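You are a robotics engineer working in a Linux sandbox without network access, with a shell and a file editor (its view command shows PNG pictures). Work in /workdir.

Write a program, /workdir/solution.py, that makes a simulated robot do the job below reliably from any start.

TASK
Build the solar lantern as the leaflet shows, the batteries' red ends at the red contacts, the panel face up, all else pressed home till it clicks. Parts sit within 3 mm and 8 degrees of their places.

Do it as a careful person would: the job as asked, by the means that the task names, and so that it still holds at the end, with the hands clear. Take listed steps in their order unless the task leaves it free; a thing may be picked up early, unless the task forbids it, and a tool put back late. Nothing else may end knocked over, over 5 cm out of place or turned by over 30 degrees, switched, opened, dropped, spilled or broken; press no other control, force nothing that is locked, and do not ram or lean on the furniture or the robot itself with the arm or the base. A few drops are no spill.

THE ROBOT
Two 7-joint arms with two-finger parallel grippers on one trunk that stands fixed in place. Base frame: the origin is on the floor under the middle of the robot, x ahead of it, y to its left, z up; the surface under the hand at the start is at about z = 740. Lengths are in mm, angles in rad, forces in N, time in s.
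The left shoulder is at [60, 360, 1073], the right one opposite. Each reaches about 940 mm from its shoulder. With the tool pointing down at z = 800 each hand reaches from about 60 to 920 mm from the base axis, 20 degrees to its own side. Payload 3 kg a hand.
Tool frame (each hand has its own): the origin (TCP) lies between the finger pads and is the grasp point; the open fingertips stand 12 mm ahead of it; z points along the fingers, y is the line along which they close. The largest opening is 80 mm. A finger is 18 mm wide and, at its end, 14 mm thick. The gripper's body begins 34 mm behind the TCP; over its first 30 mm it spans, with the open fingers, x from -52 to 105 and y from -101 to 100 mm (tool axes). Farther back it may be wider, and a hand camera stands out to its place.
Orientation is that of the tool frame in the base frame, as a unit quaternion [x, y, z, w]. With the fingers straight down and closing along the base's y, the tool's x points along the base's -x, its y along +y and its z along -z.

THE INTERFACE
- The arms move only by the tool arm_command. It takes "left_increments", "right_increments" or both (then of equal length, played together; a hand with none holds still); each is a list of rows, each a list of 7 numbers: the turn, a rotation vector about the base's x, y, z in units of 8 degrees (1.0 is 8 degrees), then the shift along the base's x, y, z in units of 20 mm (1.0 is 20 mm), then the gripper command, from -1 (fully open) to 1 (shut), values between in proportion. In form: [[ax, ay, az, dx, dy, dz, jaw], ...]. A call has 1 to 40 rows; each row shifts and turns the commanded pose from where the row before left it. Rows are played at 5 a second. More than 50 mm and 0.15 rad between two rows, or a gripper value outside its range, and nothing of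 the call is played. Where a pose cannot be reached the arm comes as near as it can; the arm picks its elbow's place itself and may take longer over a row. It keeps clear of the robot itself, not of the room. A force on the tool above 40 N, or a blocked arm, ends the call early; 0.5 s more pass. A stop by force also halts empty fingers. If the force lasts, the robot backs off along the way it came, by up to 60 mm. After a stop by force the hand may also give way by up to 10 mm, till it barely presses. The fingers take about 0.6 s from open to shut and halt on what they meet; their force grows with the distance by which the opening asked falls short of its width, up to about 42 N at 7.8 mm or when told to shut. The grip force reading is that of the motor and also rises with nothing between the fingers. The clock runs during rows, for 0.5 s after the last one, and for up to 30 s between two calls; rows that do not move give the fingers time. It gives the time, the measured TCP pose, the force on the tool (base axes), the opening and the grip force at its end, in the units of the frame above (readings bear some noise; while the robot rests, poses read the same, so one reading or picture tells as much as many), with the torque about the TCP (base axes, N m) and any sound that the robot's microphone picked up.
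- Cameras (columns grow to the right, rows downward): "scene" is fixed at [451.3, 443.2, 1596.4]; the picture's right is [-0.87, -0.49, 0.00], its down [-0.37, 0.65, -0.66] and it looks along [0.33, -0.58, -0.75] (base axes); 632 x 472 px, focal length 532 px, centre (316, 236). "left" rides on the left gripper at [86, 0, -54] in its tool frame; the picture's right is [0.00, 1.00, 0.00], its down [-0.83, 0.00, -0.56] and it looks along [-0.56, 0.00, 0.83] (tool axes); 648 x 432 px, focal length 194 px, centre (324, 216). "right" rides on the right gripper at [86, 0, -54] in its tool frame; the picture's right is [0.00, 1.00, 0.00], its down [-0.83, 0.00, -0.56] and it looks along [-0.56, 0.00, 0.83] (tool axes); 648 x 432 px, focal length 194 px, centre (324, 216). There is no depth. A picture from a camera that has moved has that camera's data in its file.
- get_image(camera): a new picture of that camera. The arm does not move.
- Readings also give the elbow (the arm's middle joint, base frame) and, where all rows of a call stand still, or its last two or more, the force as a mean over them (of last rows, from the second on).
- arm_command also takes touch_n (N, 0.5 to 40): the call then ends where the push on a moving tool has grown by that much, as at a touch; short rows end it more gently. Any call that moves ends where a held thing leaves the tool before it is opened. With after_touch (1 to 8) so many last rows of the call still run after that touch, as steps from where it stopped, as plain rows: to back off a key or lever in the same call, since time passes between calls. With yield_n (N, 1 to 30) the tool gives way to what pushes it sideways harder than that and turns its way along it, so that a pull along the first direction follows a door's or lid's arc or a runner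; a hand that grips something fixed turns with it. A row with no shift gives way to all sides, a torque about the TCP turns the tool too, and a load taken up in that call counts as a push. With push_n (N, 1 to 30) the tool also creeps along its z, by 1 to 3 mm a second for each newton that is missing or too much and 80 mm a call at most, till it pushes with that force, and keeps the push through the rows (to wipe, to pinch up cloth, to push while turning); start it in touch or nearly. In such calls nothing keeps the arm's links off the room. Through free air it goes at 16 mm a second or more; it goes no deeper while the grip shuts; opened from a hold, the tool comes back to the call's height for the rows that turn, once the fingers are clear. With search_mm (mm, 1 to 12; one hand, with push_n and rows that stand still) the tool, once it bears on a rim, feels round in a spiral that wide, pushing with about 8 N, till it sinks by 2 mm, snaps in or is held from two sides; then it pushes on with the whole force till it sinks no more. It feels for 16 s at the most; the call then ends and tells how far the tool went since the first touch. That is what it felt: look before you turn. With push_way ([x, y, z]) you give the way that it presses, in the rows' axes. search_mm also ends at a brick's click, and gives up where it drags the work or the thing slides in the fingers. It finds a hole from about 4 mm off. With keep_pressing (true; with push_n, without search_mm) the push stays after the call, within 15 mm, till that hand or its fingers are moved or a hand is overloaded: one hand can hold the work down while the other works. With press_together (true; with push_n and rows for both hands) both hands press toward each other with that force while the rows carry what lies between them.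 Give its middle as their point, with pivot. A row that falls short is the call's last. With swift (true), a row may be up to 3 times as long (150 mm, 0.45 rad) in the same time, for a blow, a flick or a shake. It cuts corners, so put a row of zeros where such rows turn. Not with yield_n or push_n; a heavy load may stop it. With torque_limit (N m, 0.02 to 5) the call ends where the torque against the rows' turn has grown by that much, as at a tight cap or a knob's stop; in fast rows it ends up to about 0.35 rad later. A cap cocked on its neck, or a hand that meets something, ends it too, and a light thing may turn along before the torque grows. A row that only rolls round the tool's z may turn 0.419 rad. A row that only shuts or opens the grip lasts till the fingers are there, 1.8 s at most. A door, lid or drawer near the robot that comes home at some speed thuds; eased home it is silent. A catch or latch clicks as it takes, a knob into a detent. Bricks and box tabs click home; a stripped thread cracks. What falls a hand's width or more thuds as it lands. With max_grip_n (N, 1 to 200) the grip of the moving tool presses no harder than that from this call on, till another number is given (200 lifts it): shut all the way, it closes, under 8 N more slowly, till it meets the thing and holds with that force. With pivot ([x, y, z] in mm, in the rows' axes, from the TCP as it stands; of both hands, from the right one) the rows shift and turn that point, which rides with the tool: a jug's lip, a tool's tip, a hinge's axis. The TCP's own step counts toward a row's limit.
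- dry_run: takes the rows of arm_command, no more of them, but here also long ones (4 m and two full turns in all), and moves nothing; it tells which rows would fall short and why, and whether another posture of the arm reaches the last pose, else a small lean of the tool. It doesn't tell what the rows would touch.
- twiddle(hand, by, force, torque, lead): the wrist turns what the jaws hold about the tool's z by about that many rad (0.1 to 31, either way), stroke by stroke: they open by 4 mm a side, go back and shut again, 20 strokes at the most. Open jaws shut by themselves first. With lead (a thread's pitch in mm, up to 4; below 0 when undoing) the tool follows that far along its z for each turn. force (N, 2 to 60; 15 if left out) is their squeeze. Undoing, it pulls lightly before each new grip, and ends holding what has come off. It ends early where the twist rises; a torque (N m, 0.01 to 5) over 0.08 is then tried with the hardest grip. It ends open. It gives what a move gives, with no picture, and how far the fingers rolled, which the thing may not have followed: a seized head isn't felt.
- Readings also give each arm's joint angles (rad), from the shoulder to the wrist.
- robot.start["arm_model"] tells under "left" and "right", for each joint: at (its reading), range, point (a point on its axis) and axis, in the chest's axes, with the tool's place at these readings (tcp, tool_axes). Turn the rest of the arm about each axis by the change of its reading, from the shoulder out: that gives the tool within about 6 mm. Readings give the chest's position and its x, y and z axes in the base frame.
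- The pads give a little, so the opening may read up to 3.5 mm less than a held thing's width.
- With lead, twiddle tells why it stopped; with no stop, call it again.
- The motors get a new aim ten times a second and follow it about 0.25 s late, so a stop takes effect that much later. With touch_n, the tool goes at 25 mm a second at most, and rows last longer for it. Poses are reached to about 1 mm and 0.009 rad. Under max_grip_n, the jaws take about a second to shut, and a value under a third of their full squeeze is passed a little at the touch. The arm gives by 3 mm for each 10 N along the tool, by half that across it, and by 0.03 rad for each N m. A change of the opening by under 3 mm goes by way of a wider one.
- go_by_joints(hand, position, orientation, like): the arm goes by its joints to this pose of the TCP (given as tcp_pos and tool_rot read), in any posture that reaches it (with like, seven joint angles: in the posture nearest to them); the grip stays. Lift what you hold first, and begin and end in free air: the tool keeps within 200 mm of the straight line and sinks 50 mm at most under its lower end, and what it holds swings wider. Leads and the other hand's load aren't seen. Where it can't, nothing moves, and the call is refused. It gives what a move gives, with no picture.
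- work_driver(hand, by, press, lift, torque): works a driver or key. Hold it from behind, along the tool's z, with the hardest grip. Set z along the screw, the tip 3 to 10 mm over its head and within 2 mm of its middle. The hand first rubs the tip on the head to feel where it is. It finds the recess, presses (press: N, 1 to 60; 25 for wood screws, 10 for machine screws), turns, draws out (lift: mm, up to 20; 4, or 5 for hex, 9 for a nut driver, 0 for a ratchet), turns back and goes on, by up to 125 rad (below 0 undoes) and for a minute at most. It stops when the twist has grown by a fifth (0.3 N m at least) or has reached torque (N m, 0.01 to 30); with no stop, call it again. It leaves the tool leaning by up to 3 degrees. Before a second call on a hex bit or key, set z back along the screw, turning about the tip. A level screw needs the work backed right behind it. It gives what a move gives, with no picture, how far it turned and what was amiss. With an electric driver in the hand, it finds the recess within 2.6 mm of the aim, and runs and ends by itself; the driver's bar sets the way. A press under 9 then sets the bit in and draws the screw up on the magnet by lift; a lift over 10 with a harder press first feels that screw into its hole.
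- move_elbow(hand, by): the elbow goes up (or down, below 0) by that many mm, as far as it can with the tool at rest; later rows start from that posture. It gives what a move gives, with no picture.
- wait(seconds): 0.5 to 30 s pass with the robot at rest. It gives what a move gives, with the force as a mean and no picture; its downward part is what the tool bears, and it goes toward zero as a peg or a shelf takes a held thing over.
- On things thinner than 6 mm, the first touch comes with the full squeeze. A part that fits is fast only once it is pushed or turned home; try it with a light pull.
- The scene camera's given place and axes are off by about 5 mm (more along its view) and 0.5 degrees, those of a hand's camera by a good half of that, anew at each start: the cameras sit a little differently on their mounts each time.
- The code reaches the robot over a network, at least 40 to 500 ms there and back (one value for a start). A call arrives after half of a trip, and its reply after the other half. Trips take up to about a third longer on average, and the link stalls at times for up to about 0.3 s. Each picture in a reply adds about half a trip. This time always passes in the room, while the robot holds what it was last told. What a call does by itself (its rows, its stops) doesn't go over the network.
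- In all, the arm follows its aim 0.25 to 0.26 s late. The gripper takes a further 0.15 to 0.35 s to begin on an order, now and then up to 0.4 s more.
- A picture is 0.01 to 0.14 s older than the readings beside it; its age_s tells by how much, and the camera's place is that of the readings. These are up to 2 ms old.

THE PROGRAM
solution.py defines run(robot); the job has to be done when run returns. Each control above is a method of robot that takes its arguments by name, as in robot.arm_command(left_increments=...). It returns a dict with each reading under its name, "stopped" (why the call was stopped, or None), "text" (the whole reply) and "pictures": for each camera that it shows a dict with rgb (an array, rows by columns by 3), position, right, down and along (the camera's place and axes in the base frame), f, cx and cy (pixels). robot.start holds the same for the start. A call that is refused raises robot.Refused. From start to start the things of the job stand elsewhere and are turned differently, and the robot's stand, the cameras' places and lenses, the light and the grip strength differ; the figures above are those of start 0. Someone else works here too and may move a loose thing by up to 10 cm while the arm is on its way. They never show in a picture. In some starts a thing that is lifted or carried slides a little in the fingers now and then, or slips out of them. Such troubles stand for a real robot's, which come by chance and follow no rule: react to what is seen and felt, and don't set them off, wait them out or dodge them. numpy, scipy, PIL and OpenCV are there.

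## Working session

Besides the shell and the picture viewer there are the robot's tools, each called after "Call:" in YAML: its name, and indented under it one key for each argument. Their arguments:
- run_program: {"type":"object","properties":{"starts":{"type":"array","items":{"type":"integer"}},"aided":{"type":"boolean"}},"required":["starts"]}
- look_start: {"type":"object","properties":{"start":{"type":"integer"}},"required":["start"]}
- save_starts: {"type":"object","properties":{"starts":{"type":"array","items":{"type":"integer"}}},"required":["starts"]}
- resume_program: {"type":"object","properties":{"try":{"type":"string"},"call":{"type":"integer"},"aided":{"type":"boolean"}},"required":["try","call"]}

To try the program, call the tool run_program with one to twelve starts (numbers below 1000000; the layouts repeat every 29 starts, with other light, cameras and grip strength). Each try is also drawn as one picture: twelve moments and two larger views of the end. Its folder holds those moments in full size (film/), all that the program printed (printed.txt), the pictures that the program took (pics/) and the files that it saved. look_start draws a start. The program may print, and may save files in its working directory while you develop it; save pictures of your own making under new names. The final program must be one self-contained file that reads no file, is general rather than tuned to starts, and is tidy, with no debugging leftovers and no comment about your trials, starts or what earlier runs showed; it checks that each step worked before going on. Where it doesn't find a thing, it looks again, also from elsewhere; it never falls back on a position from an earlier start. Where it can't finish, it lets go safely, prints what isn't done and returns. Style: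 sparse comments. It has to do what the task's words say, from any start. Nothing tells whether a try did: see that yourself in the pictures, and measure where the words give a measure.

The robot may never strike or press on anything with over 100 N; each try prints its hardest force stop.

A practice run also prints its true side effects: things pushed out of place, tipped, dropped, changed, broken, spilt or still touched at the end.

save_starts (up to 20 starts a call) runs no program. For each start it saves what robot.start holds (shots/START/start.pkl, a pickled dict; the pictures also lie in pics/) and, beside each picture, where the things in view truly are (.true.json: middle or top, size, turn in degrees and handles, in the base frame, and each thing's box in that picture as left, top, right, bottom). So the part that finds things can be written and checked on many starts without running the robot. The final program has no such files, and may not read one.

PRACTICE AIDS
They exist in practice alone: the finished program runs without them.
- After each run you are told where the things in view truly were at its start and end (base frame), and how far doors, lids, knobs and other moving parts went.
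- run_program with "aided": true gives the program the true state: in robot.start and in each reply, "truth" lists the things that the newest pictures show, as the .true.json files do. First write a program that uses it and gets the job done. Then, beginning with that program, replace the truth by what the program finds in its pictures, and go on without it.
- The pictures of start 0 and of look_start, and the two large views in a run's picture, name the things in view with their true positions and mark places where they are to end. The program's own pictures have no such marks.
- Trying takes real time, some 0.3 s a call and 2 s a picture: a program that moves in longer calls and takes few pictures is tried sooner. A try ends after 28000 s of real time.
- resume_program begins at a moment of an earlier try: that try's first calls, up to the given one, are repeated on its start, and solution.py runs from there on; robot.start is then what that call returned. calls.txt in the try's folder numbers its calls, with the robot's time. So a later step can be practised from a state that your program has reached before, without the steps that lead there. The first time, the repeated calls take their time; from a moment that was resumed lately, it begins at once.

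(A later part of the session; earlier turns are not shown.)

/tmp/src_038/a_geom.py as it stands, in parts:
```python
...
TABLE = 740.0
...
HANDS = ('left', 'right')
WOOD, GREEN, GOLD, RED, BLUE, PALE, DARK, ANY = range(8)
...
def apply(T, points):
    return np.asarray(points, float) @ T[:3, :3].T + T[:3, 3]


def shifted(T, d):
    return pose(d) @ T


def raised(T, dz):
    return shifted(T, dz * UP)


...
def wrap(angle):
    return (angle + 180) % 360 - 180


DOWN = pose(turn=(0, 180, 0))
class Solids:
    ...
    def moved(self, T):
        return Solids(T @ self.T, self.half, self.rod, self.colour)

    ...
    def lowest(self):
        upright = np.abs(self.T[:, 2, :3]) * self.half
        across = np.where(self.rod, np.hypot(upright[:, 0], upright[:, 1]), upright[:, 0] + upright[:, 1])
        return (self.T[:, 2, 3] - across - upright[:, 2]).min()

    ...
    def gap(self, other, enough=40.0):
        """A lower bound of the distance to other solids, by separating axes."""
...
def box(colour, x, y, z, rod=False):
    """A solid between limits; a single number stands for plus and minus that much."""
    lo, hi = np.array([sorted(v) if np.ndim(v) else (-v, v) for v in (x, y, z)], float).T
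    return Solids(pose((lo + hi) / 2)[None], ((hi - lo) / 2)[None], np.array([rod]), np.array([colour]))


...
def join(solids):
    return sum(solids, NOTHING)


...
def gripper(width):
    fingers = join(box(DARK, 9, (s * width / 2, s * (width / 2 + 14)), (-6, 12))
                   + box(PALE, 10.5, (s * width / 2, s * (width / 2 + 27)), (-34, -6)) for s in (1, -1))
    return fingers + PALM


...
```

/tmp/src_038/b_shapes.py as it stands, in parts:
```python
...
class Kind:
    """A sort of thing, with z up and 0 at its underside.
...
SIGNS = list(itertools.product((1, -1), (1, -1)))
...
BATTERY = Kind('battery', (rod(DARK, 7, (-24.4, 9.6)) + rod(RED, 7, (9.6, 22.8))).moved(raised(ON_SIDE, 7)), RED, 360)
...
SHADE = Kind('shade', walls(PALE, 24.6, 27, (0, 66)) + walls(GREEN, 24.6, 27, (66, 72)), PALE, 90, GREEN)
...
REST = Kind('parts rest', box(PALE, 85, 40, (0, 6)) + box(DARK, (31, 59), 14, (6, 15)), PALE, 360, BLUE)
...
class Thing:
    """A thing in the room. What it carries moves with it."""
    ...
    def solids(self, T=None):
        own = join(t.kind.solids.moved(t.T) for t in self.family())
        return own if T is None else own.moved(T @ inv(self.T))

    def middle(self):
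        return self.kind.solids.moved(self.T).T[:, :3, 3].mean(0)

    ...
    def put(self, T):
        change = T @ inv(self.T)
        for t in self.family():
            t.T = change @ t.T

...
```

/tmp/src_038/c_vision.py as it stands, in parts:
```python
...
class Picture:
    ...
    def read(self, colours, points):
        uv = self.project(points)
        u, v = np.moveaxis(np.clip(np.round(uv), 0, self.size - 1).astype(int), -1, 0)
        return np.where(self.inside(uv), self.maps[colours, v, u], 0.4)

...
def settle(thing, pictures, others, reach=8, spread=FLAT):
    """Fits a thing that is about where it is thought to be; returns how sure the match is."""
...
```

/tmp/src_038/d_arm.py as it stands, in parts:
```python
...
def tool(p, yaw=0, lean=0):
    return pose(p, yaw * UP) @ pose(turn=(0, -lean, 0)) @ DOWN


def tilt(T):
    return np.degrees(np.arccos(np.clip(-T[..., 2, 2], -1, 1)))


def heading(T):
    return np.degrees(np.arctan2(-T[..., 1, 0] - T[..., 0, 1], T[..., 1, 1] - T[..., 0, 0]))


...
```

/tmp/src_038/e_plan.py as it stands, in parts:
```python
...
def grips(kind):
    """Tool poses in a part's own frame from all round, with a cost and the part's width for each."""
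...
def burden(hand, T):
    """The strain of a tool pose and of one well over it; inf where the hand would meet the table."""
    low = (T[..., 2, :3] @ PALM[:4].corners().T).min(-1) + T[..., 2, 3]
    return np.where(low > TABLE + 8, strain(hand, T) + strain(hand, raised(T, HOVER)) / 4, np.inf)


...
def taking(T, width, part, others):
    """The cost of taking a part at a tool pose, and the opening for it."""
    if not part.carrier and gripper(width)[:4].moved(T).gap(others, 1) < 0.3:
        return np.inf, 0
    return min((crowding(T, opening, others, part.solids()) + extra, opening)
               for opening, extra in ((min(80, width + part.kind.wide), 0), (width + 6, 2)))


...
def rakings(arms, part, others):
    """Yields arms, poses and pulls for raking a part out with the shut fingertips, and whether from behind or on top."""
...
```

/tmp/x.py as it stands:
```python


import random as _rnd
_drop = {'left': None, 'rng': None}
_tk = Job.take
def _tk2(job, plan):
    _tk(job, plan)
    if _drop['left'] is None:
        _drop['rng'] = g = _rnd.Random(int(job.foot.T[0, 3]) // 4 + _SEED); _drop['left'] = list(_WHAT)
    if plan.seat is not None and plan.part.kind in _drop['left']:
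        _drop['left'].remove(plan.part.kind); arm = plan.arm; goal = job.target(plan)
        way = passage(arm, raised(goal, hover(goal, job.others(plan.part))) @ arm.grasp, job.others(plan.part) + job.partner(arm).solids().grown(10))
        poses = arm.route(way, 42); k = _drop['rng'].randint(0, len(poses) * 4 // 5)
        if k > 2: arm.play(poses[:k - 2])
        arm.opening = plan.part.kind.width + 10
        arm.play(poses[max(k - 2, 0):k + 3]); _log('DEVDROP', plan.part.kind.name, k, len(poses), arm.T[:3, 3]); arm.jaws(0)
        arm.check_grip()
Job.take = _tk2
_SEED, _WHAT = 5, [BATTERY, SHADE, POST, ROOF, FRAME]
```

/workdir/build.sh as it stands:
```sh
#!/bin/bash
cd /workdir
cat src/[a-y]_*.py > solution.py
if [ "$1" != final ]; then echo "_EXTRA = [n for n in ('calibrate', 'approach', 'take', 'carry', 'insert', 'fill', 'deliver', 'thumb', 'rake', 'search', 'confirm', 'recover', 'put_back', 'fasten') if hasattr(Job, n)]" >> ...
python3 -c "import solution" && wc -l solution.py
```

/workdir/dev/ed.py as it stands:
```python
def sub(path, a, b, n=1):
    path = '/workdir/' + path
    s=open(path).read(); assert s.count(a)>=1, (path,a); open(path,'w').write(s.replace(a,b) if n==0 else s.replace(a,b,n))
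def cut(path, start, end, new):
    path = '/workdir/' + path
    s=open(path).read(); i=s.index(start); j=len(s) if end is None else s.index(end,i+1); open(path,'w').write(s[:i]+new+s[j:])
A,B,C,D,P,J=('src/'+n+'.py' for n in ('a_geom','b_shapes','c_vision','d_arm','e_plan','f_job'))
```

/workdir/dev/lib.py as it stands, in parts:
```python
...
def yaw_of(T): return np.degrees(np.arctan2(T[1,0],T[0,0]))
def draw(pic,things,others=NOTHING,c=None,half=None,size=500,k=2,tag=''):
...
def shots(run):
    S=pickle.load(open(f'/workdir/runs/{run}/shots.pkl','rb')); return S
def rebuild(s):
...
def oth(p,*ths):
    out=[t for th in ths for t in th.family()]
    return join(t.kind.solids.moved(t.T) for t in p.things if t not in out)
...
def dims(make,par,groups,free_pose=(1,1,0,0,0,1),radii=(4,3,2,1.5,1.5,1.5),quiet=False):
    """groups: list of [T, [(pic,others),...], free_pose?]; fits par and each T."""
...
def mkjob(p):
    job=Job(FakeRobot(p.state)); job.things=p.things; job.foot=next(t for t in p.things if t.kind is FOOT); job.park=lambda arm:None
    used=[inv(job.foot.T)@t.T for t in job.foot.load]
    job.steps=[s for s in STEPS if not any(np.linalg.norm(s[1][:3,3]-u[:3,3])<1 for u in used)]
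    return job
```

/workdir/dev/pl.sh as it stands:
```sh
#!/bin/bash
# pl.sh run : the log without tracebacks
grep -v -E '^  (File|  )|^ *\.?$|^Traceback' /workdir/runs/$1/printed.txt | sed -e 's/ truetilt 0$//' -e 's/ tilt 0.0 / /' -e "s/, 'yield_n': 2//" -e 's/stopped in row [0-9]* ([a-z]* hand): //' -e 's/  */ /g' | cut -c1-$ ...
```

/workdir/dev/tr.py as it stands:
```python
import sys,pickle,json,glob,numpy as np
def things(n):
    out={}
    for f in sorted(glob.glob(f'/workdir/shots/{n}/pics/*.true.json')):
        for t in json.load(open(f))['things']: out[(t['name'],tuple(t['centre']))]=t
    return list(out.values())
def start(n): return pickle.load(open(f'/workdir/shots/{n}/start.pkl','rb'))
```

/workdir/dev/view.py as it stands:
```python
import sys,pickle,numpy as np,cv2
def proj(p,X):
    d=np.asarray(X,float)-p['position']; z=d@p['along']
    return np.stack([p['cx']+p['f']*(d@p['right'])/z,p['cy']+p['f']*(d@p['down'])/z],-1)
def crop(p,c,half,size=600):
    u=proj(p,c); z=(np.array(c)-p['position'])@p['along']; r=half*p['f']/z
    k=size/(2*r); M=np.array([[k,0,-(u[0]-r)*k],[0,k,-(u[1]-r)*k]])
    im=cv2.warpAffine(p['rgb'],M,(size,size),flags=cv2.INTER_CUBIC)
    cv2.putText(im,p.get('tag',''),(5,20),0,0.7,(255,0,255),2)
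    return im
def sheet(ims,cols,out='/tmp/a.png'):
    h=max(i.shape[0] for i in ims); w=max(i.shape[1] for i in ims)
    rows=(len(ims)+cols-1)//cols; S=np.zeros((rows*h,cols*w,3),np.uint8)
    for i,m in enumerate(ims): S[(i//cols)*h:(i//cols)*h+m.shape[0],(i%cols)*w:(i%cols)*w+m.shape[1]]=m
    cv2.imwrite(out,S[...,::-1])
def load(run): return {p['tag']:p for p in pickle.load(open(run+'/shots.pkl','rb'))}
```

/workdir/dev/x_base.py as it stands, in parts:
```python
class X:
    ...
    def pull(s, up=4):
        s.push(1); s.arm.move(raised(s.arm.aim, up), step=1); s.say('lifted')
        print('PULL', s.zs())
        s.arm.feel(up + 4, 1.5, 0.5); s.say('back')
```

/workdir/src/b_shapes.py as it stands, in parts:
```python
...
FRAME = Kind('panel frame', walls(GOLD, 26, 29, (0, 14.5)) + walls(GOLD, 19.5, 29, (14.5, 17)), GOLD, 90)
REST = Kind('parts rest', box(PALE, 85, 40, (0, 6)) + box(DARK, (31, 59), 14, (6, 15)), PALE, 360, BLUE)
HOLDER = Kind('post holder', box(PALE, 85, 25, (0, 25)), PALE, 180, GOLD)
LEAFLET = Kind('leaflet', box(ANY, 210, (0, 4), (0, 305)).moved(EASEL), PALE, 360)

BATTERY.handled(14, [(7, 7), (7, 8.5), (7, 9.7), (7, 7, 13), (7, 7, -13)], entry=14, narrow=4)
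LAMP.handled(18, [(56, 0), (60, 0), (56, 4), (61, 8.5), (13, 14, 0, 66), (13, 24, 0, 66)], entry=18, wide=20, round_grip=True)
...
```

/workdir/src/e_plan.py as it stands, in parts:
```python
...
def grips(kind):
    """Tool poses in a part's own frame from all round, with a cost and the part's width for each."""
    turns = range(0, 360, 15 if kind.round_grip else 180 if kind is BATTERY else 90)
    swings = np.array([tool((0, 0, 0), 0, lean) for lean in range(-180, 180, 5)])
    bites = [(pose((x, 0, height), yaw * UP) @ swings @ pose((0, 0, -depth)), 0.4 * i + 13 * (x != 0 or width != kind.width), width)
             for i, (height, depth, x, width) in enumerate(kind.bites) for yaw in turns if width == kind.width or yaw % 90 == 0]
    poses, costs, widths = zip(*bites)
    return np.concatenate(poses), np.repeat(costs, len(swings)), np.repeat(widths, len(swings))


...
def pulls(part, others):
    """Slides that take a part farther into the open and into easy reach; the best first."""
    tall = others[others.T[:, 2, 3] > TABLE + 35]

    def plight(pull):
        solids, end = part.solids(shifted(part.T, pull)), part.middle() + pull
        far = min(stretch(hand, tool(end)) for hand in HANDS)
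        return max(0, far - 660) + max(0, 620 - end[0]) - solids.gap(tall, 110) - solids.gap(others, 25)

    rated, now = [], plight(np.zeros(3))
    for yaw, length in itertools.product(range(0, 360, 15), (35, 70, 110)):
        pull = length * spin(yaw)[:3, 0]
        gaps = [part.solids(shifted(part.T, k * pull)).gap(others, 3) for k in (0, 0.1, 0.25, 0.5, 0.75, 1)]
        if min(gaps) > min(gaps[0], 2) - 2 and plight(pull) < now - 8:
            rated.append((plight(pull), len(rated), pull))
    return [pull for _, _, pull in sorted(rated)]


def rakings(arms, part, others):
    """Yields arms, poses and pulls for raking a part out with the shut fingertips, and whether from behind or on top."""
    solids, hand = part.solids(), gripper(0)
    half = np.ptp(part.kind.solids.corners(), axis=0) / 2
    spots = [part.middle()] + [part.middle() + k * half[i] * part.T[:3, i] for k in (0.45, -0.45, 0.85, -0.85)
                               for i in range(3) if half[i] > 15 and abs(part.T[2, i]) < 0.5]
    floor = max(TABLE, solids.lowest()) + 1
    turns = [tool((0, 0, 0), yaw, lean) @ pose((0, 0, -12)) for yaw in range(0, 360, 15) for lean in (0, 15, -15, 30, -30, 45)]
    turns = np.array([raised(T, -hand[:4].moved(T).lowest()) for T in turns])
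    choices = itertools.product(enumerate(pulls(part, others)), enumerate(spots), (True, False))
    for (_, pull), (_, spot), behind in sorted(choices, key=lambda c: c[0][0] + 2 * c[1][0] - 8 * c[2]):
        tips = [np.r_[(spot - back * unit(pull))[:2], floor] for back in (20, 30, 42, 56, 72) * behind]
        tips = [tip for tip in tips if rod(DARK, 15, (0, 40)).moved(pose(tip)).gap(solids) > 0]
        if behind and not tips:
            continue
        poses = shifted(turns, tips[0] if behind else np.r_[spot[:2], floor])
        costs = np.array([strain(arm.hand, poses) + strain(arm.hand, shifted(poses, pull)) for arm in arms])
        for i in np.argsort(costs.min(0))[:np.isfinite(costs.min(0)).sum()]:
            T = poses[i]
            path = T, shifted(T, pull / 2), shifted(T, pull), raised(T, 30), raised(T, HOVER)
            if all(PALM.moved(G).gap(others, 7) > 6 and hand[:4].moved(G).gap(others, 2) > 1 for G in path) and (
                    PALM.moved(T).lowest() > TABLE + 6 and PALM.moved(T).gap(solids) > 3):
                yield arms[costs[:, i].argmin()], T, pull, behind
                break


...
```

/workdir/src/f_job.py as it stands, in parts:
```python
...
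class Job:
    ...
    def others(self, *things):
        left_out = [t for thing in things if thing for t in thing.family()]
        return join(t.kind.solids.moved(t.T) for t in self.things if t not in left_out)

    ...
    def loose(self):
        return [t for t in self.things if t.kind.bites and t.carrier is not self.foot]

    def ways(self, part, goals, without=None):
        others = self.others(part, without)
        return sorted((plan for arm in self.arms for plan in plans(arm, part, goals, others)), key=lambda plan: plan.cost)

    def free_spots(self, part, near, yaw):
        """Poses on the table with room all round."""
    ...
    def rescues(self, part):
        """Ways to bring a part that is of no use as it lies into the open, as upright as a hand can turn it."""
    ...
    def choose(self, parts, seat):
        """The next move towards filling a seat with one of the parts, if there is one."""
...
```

```bash
cd /workdir && dev/pl.sh 039_start16 190 | sed -n 11,42p; echo; dev/pl.sh 039_start19 190 | sed -n 11,45p | grep -v dry; export OMP_NUM_THREADS=1; cat > /tmp/v.py <<'EOF'
exec(open('/workdir/dev/lib.py').read())
ims=[]
for run,idx in (('039_start16',None),('039_start19',None),('039_start20',None)):
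    S=shots(run); print(run,[s['tag'] for s in S[10:]][:40])
EOF
python3 /tmp/v.py
```

```text
[39|60] PLAN battery right last=True cost 6.7 lean 10 then 10 tilted 0 to [ 755.8 -105.7 760. ] call 25
[54|64] pic 10 sure 0.90 parts rest at [664.3 160.7 747.5] yaw -55.0 ERR [-0.7 0.7 0.5] yaw 0.0
[56|66] pic 11 sure 0.83 parts rest at [664.4 160.1 747.5] yaw -55.3 ERR [-0.6 0.1 0.5] yaw -0.3
[58|68] #31 r {'touch_n': 4} at [654.5, 171.3, 763.5] F [0.2, -0.8, 0.0] w 29.7 
[68|74] DEVDROP battery 2 25 [665. 142.7 802.5]
the battery slipped out; trying again
[137|123] tumbled 0.91 pic 19 from [649. 191.6 754.2] battery at [645.9 188.1 753.3] yaw 34.7 tilt 1.7 ERR [-0.1 0.1 0.3] yaw -0.3 truetilt 136
[137|124] hunt 0.00 battery at [645.9 188.1 753.3] yaw 34.7 tilt 1.7 ERR [-0.1 0.1 0.3] yaw -0.3 truetilt 136
[137|124] RETRIEVED battery at [645.9 188.1 753.3] yaw 34.7 tilt 1.7 ERR [-0.1 0.1 0.3] yaw -0.3 truetilt 136
[137|133] NOPLAN
[155|143] #72 l {'touch_n': 2} at [620.8, 142.4, 758.1] F [-0.6, 0.1, -0.3] w 0.0 touch; 
[162|153] #74 l {'touch_n': 8} at [676.9, 238.2, 759.5] F [-2.0, -2.1, 1.5] w 0.0 
[223|206] tumbled 0.66 pic 27 from [705. 286.2 754. ] battery at [695.4 288.3 748.7] yaw 41.0 tilt 15.2 ERR [ 4.4 -6.7 -4.3] yaw 25.0 truetilt 5
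[223|207] hunt 0.64 battery at [692. 296.4 747. ] yaw 14.3 ERR [ 1. 1.4 -6. ] yaw -1.7 truetilt 5
[223|207] RETRIEVED battery at [695.4 288.3 748.7] yaw 41.0 tilt 15.2 ERR [ 4.4 -6.7 -4.3] yaw 25.0 truetilt 5
[223|207] RAKED True
[242|220] UNFOLD left [-0.068, -0.456, -0.096, 2.702, -0.052, 0.892, -0.119]
[242|220] PLAN battery right last=True cost 7.0 lean 10 then 10 tilted 0 to [ 755.8 -105.7 760. ] call 105
[253|230] hunt 0.00 parts rest at [664.4 160.1 747.5] yaw -55.3 ERR [-44.6 -77.9 0.5] yaw 18.7
[253|230] hunt 0.00 parts rest at [664.4 160.1 747.5] yaw -55.3 ERR [-44.6 -77.9 0.5] yaw 18.7
[265|239] hunt 0.00 parts rest at [664.4 160.1 747.5] yaw -55.3 ERR [-44.6 -77.9 0.5] yaw 18.7
[273|246] hunt 0.00 parts rest at [664.4 160.1 747.5] yaw -55.3 ERR [-44.6 -77.9 0.5] yaw 18.7
[279|253] hunt 0.00 parts rest at [664.4 160.1 747.5] yaw -55.3 ERR [-44.6 -77.9 0.5] yaw 18.7
[287|260] hunt 0.26 parts rest at [735.7 234.9 747.5] yaw -114.7 ERR [26.7 -3.1 0.5] yaw -40.7
[296|269] hunt 0.27 parts rest at [735.8 234.7 747.5] yaw -114.6 ERR [26.8 -3.3 0.5] yaw -40.6
[304|276] hunt 0.29 parts rest at [736.2 236. 747.5] yaw -116.2 ERR [27.2 -2. 0.5] yaw -42.2
[304|276] TROUBLE in search cannot find the parts rest
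cannot find the parts rest; trying again
[312|282] PLAN battery right last=True cost 7.0 lean 10 then 10 tilted 0 to [ 755.8 -105.7 760. ] call 136
[323|290] hunt 0.00 parts rest at [664.4 160.1 747.5] yaw -55.3 ERR [-44.6 -77.9 0.5] yaw 18.7
[323|291] hunt 0.00 parts rest at [664.4 160.1 747.5] yaw -55.3 ERR [-44.6 -77.9 0.5] yaw 18.7
[335|300] hunt 0.00 parts rest at [664.4 160.1 747.5] yaw -55.3 ERR [-44.6 -77.9 0.5] yaw 18.7

[46|75] PLAN battery right last=True cost 4.8 lean 0 then 0 tilted 0 to [789. -88.1 760. ] call 25
[60|79] pic 10 sure 0.96 parts rest at [610. 9.1 747.5] yaw -100.2 ERR [-0. 0.1 0.5] yaw -0.2
[63|81] pic 11 sure 0.90 parts rest at [609.6 9.3 747.5] yaw -100.2 ERR [-0.4 0.3 0.5] yaw -0.2
[65|83] #31 r {'touch_n': 4} at [612.4, 24.5, 762.2] F [0.6, -0.2, 0.8] w 30.4 
[73|87] DEVDROP battery 0 17 [628.6 14. 795.1]
the battery slipped out; trying again
[116|120] tumbled 0.89 pic 15 from [618.9 31.3 755.3] battery at [614.2 34.2 753.9] yaw -41.7 tilt 13.9 ERR [-0.8 0.2 -0.1] yaw 0.3 truetilt 153
[116|120] hunt 0.00 battery at [614.2 34.2 753.9] yaw -41.7 tilt 13.9 ERR [-0.8 0.2 -0.1] yaw 0.3 truetilt 153
[116|120] RETRIEVED battery at [614.2 34.2 753.9] yaw -41.7 tilt 13.9 ERR [-0.8 0.2 -0.1] yaw 0.3 truetilt 153
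[116|133] PLAN shade left last=False cost 27.3 lean 0 then 0 tilted 0 to [645. 240. 740.] call 54
[136|136] pic 16 sure 0.93 shade at [693.2 174.6 776. ] yaw 1.1 ERR [ 0.2 -0.4 0. ] yaw 0.1
[138|138] pic 17 sure 0.94 shade at [693.5 174.7 776. ] yaw 1.1 ERR [ 0.5 -0.3 0. ] yaw 0.1
[140|140] #60 l {'touch_n': 4} at [693.5, 173.8, 800.9] F [-0.5, -0.6, 0.0] w 69.7 
[156|153] watch [(array([645.3, 80.2, 865. ]), 90, 40)] worker 1
[156|156] pic 20 foot 0.94 at [774.1 -89.3 756.5] yaw -85.6 ERR [ 0.1 -0.3 0.5] yaw 0.4
[156|156] held 0.79 w 53.7 slid [ 0.4 -0. -1.2] [-0.2 0.1 -0.1] shade at [645.3 239.9 826.6] yaw 1.4 tilt 0.2 ERR [ 0.3 -0.1 1.6] yaw -0.6
[161|162] #72 l {'touch_n': 2.5} at [646.3, 240.8, 797.7] F [-0.3, 0.4, 0.1] w 53.7 touch; t
[182|183] UNFOLD left [-0.072, -0.454, -0.091, 2.702, -0.051, 0.895, -0.12]
[182|183] PLAN battery right last=True cost 20.7 lean 0 then 0 tilted 0 to [789. -88.1 760. ] call 78
[189|189] pic 21 sure 0.90 parts rest at [610.1 9.1 747.5] yaw -99.9 ERR [0.1 0.1 0.5] yaw 0.1
[191|192] pic 22 sure 0.88 parts rest at [609.3 9. 747.5] yaw -100.1 ERR [-0.7 -0. 0.5] yaw -0.1
[193|194] #84 r {'touch_n': 4} at [632.1, 65.8, 762.0] F [-0.4, 0.3, 0.5] w 20.1 
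[200|200] TROUBLE in take the grip on the battery is 17.3 mm wide
the grip on the battery is 17.3 mm wide; trying again
[243|244] tumbled 0.87 pic 26 from [626.9 65.8 753.8] battery at [619.8 66.5 752.5] yaw -10.0 tilt 5.6 ERR [-0.2 -0.5 -0.5] yaw 0.0 truetilt 1
[243|244] hunt 0.00 battery at [619.8 66.5 752.5] yaw -10.0 tilt 5.6 ERR [-0.2 -0.5 -0.5] yaw 0.0 truetilt 1
[243|244] RETRIEVED battery at [619.8 66.5 752.5] yaw -10.0 tilt 5.6 ERR [-0.2 -0.5 -0.5] yaw 0.0 truetilt 1
[243|247] NOPLAN
[243|249] RAKED False
[243|250] RAKED False
[264|263] UNFOLD left [-0.072, -0.457, -0.091, 2.702, -0.051, 0.894, -0.124]
[311|305] TROUBLE in approach no way to bring the battery to its place
no way to bring the battery to its place; trying again
[318|312] NOPLAN
[318|313] RAKED False
039_start16 ['10_approach', '11_approach', '12_retrieve', '13_retrieve', '14_retrieve', '15_retrieve', '16_retrieve', '17_retrieve', '18_retrieve', '19_retrieve', '20_retrieve', '21_retrieve', '22_retrieve', '23_retrieve', '24_retrieve', '25_retrieve', '26_retrieve', '27_retrieve', '28_approach', '29_search', '30_search', '31_search', '32_search', '33_search', '34_search', '35_approach', '36_search', '37_search', '38_search', '39_search', '40_search', '41_search', '42_approach', '43_search', '44_search', '45_search', '46_search', '47_search', '48_search', '49_approach']
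039_start19 ['10_approach', '11_approach', '12_retrieve', '13_retrieve', '14_retrieve', '15_retrieve', '16_approach', '17_approach', '18_carry', '19_deliver', '20_deliver', '21_approach', '22_approach', '23_retrieve', '24_retrieve', '25_retrieve', '26_retrieve', '27_approach', '28_approach', '29_approach', '30_approach', '31_approach', '32_approach', '33_approach', '34_approach', '35_approach', '36_approach', '37_approach', '38_approach', '39_approach', '40_approach', '41_approach', '42_approach', '43_approach', '44_approach', '45_approach', '46_approach', '47_approach', '48_approach', '49_approach']
039_start20 ['10_approach', '11_approach', '12_retrieve', '13_retrieve', '14_retrieve', '15_retrieve', '16_approach', '17_approach', '18_carry', '19_deliver', '20_deliver', '21_insert', '22_insert', '23_approach', '24_approach', '25_carry', '26_deliver', '27_deliver', '28_insert', '29_insert', '30_approach', '31_approach', '32_carry', '33_deliver', '34_deliver', '35_insert', '36_insert', '37_approach', '38_approach', '39_retrieve', '40_retrieve', '41_retrieve', '42_retrieve', '43_retrieve', '44_retrieve', '45_retrieve', '46_retrieve', '47_approach', '48_approach', '49_approach']
```

```bash
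cd /workdir && export OMP_NUM_THREADS=1; cat > /tmp/v.py <<'EOF'
exec(open('/workdir/dev/lib.py').read())
ims=[]
for run,idx,c,h in (('039_start16',17,(655,175,750),100),('039_start16',25,(705,255,750),110),('039_start19',24,(612,35,750),90),('039_start20',44,(800,40,770),150)):
    S=shots(run); p=rebuild(S[idx]); ims.append(draw(p,[],c=np.array(c,float),half=h,size=450,tag=f'{run} {idx}'))
cv2.imwrite('/tmp/v.png',np.vstack([np.hstack(ims[:2]),np.hstack(ims[2:])])[...,::-1])
EOF
python3 /tmp/v.py
```

```text
(no output)
```

View /tmp/v.png

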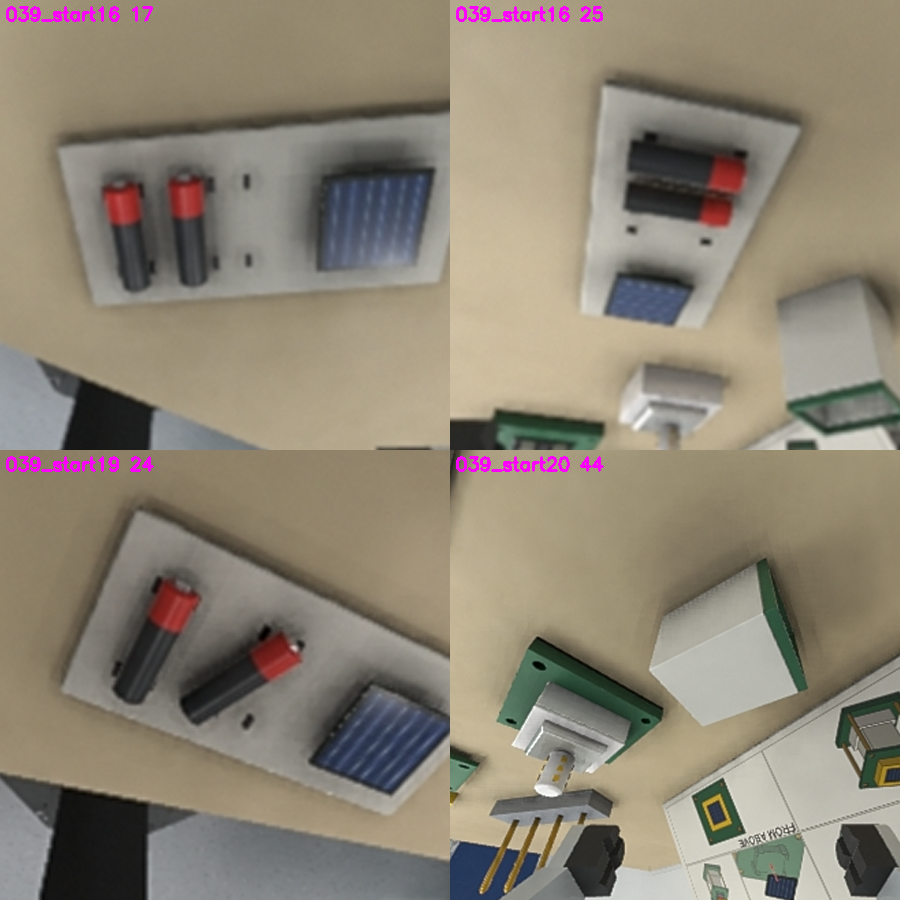

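```bash
cd /workdir && export OMP_NUM_THREADS=1; dev/pl.sh 039_start20 260 | grep -A14 "RETRIEVED shade" | cut -c1-260; cat > /tmp/t20.py <<'EOF'
exec(open('/workdir/dev/lib.py').read())
S=shots('039_start20'); p=rebuild(S[47]); job=mkjob(p)
part=next(t for t in job.things if t.kind is SHADE); print(part.T, [ (t.kind.name,t.T[:3,3].round()) for t in job.things if not t.carrier])
t=time.time(); print(len(job.ways(part,[raised(part.T,60)])), [(round(q.cost,1),q.arm.hand,tilt(part.T@q.grasp).round()) for q in job.ways(part,[raised(part.T,60)])])
print(len(job.free_spots(part,(650,78),0)))
print([(round(q.cost,1),q.arm.hand,tilt(part.T@q.grasp).round(),tilt(q.goal@DOWN).round()) for q in job.rescues(part)], time.time()-t)
grasps,costs,widths=grips(SHADE); picks=part.T@grasps; oth_=job.others(part)
for hand in HANDS:
    c=costs+burden(hand,picks); keep=np.isfinite(c)&(np.abs(picks[:,2,1])<.75)
    print(hand,keep.sum())
    for T in picks[keep][::3][:14]:
        h=gripper(70); 
        print('  ',T[:3,3].round(),tilt(T).round(),heading(T).round(), round(h[:4].moved(T).gap(oth_+part.solids(),8),1), round(h[4:].moved(T).gap(oth_,25),1), round(h[4:].moved(T).gap(part.solids(),25),1), taking(T,54,part,oth_))
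EOF
python3 /tmp/t20.py
```

```text
[364|360] RETRIEVED shade at [814.3 78.3 767. ] yaw 7.1 tilt 90.0 ERR [0.3 0.3 0. ] yaw 29.1 truetilt 90
[364|360] NOPLAN
[364|366] RAKED False
[397|382] UNFOLD left [-0.07, -0.454, -0.094, 2.7, -0.049, 0.895, -0.12]
[442|411] TROUBLE in approach no way to bring the shade to its place
no way to bring the shade to its place; trying again
[449|414] NOPLAN
[449|420] RAKED False
[501|451] TROUBLE in approach no way to bring the shade to its place
no way to bring the shade to its place; trying again
[508|454] NOPLAN
[508|460] RAKED False
[559|489] TROUBLE in approach no way to bring the shade to its place
no way to bring the shade to its place; trying again
[565|492] NOPLAN
[[  0.    -0.96   0.29 803.86]
 [  0.     0.29   0.96  43.88]
 [ -1.    -0.     0.   767.  ]
 [  0.     0.     0.     1.  ]] [('leaflet', array([928.,   9., 740.])), ('foot', array([777., -72., 740.])), ('parts rest', array([636.,  85., 740.])), ('shade', array([804.,  44., 767.])), ('roof', array([ 670., -288.,  740.])), ('panel frame', array([ 688., -409.,  740.])), ('post holder', array([ 830., -314.,  740.]))]
0 []
71
[] 0.15712714195251465
left 0
right 0
```

```bash
cd /workdir && export OMP_NUM_THREADS=1; cat > /tmp/ch.py <<'EOF'
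exec(open('/workdir/dev/lib.py').read())
groups=[]; ims=[]
for run in ('038_start48','038_start54','038_start52','038_start58','038_start60','038_start46'):
    S=shots(run)
    for i,s in enumerate(S):
        if 'approach' in s['tag']:
            p=rebuild(s); rest=next(t for t in p.things if t.kind is REST)
            if len(rest.load)==1 and np.linalg.norm(p.tool[:2,3]-rest.T[:2,3])<70 and p.tool[2,3]<830:
                settle(rest,[p],oth(p,rest)); groups.append([rest.T,[(p,oth(p,rest)+rest.load[0].solids())]]); ims.append((p,rest))
print(len(groups))
def make(q): return box(PALE,85,40,(0,6))+box(DARK,(31,59),14,(6,15))+join(box(DARK,(x+a*q['i'],x+a*q['o']),(b*q['n'],b*q['f']),(6,6+q['h'])) for x in (-15,-60) for a,b in SIGNS)
par=dims(make,dict(i=6.5,o=9,n=14.5,f=19.5,h=4),groups,quiet=True)
out=[]
for (p,rest),g in list(zip(ims,groups))[:4]:
    k=Kind('x',make(par),PALE,360); out.append(draw(p,[Thing(k,g[0])],c=apply(g[0],(-35,0,8)),half=50,size=450))
cv2.imwrite('/tmp/v.png',np.vstack([np.hstack(out[:2]),np.hstack(out[2:])])[...,::-1])
EOF
python3 /tmp/ch.py
```

```text
6
med 0.3 1188 i=6.55±0.03 o=8.49±0.03 n=16.30±0.04 f=21.71±0.04 h=4.12±0.05
```

View /tmp/v.png

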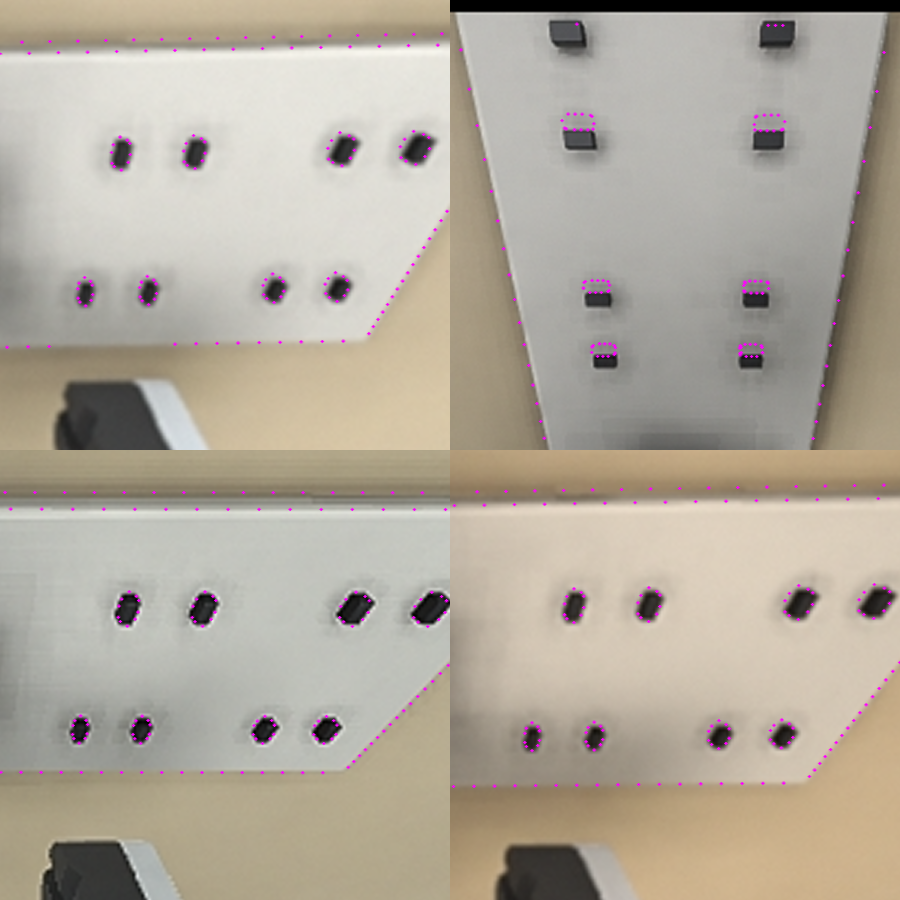

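```bash
cd /workdir && export OMP_NUM_THREADS=1; cat > /tmp/ch2.py <<'EOF'
exec(open('/workdir/dev/lib.py').read())
import os
old=REST.solids
new=old+join(box(DARK,(x+6.5*a,x+8.5*a),(16.5*b,21.5*b),(6,10)) for x in (-15,-60) for a,b in SIGNS)
E={0:[],1:[]}; rng=np.random.default_rng(0); tt=[0,0]
for d in sorted(glob.glob('/workdir/runs/03[359]_*')):
    S=shots(os.path.basename(d))
    for s in S:
        if 'approach' not in s['tag'] or not s['truth']: continue
        tr=[t for t in s['truth'] if t['name']=='parts rest']
        if not tr: continue
        REST.solids=old; p=rebuild(s); rest=next(t for t in p.things if t.kind is REST)
        if not rest.load or np.linalg.norm(p.tool[:2,3]-rest.T[:2,3])>90 or np.linalg.norm(rest.T[:2,3]-tr[0]['centre'][:2])>5: continue
        T0=shifted(rest.T,np.r_[rng.normal(0,1.5,2),0])
        for k,m in enumerate((old,new)):
            REST.solids=m; rest.put(T0); t0=time.time(); su=settle(rest,[p],oth(p,rest)); tt[k]+=time.time()-t0
            e=(rest.T[:3,3]-tr[0]['centre'])@rest.T[:3,:3]
            E[k].append((e[0],e[1],wrap(yaw_of(rest.T)-tr[0]['yaw']),su))
for k in E:
    e=np.array(E[k]); print(len(e),'rms',np.sqrt((e[:,:3]**2).mean(0)),'max',np.abs(e[:,:3]).max(0),'sure',e[:,3].mean(),e[:,3].min(),tt[k])
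EOF
python3 /tmp/ch2.py
```

```text
111 rms [0.79 0.63 0.49] max [2.48 1.9  1.77] sure 0.9144217367779488 0.6896338160239911 6.4568116664886475
111 rms [0.73 0.58 0.38] max [2.67 1.7  1.19] sure 0.9161369484205446 0.7688292793228011 7.299977779388428
```

```bash
cd /workdir && export OMP_NUM_THREADS=1; python3 - <<'EOF'
import json,glob
f=sorted(glob.glob('shots/*/pics/*.true.json'))[0]
d=json.load(open(f)); d=d if isinstance(d,list) else d.get('things',d)
print([(t['name'],t.get('size')) for t in d][:6])
exec(open('dev/ed.py').read())
sub(B, """REST = Kind('parts rest', box(PALE, 85, 40, (0, 6)) + box(DARK, (31, 59), 14, (6, 15)), PALE, 360, BLUE)
""", """REST = Kind('parts rest', box(PALE, 85, 40, (0, 6)) + box(DARK, (31, 59), 14, (6, 15))
            + join(box(DARK, (x + 6.5 * a, x + 8.5 * a), (16.5 * b, 21.5 * b), (6, 10)) for x in (-15, -60) for a, b in SIGNS),
            PALE, 360, BLUE)
""")
sub(B, "(7, 7, 13), (7, 7, -13)], entry=14", "(7, 7, 13), (7, 7, -13), (7, 7, 0, 49)], entry=14")
sub(P, """    turns = range(0, 360, 15 if kind.round_grip else 180 if kind is BATTERY else 90)
    swings""", """    def turns(width):
        if kind is BATTERY:
            return (0, 180) if width == kind.width else (90, 270)
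        return range(0, 360, 15 if kind.round_grip and width == kind.width else 90)

    swings""")
sub(P, "for yaw in turns if width == kind.width or yaw % 90 == 0]", "for yaw in turns(width)]")
sub(P, "for k in (0, 0.1, 0.25, 0.5, 0.75, 1)]", "for k in np.linspace(0, 1, length // 7 + 1)]")
sub(P, "    floor = max(TABLE, solids.lowest()) + 1\n", "    floor = max(TABLE, solids.lowest()) + max(1, half.min() - 5)\n")
sub(P, "PALM.moved(T).gap(solids) > 3):", "PALM.moved(T).gap(solids) > 6):")
EOF
cat > /tmp/t20.py <<'EOF'
exec(open('/workdir/dev/lib.py').read())
def show(q): return q and (q.part.kind.name,round(q.cost,1),q.arm.hand,'w',q.width,'open',q.opening,'lean',tilt(q.part.T@q.grasp).round(),q.seat is not None,q.goal[:3,3].round())
for run,i,kind in (('039_start20',47,SHADE),('039_start16',20,BATTERY),('039_start19',16,BATTERY),('039_start19',27,BATTERY)):
    S=shots(run); p=rebuild(S[i]); job=mkjob(p)
    parts=[t for t in job.loose() if t.kind is kind]
    if run=='039_start16':
        q=next(t for t in parts if not t.carrier); q.put(shifted(q.T,(645.9,188.1,753.3)-q.middle()))
    print(run,[(t.middle().round(),round(yaw_of(t.T))) for t in parts])
    t0=time.time(); print('  ',show(job.choose(parts,job.steps[0][1])),round(time.time()-t0))
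    for t in parts:
        t0=time.time()
        if not t.carrier: print('   rake',[(a.hand,T[:3,3].round(),round(tilt(T)),pull.round(),b) for a,T,pull,b in itertools.islice(rakings(job.arms,t,job.others(t)),2)],round(time.time()-t0))
EOF
python3 /tmp/t20.py
```

```text
[('lantern foot', [104.0, 104.0, 33.0]), ('lantern solar panel', [44.0, 44.0, 3.0]), ('red-ended battery', [50.0, 14.0, 14.0]), ('red-ended battery', [50.0, 14.0, 14.0]), ('lamp unit', [66.0, 66.0, 68.0]), ('opal shade', [54.0, 54.0, 72.0])]
039_start20 [(array([819.,  93., 767.]), 7)]
   None 0
   rake [('left', array([816.,  94., 776.]), 15, array([-55.,  95.,   0.]), False), ('left', array([816.,  94., 776.]), 15, array([-61.,  35.,   0.]), False)] 0
039_start16 [(array([646., 188., 753.]), 35), (array([634., 212., 753.]), 35)]
   ('battery', np.float64(24.0), 'left', 'w', np.int64(49), 'open', np.int64(65), 'lean', np.float64(0.0), False, array([ 584., -146.,  740.])) 14
   rake [] 0
039_start19 [(array([618.,  31., 754.]), -42), (array([625.,  68., 753.]), -10)]
   ('battery', np.float64(25.1), 'right', 'w', np.int64(49), 'open', np.int64(65), 'lean', np.float64(0.0), False, array([ 615., -206.,  740.])) 14
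   rake [] 0
039_start19 [(array([618.,  31., 754.]), -42), (array([624.,  66., 752.]), -10)]
   ('battery', np.float64(25.8), 'right', 'w', np.int64(49), 'open', np.int64(65), 'lean', np.float64(1.0), False, array([ 615., -206.,  740.])) 5
   rake [('left', array([563.,  46., 760.]), 0, array([106., -28.,   0.]), True), ('right', array([568.,  40., 762.]), 15, array([106., -28.,   0.]), True)] 0
   rake [('left', array([627.,  65., 761.]), 15, array([49., 49.,  0.]), False), ('left', array([616.,  66., 761.]), 15, array([49., 49.,  0.]), False)] 0
```

```bash
cd /workdir && sed -i 's/(7, 7, 0, 49)/(7, 7, 0, 50)/' src/b_shapes.py && ./build.sh /tmp/x.py
```

```text
1897 solution.py
```

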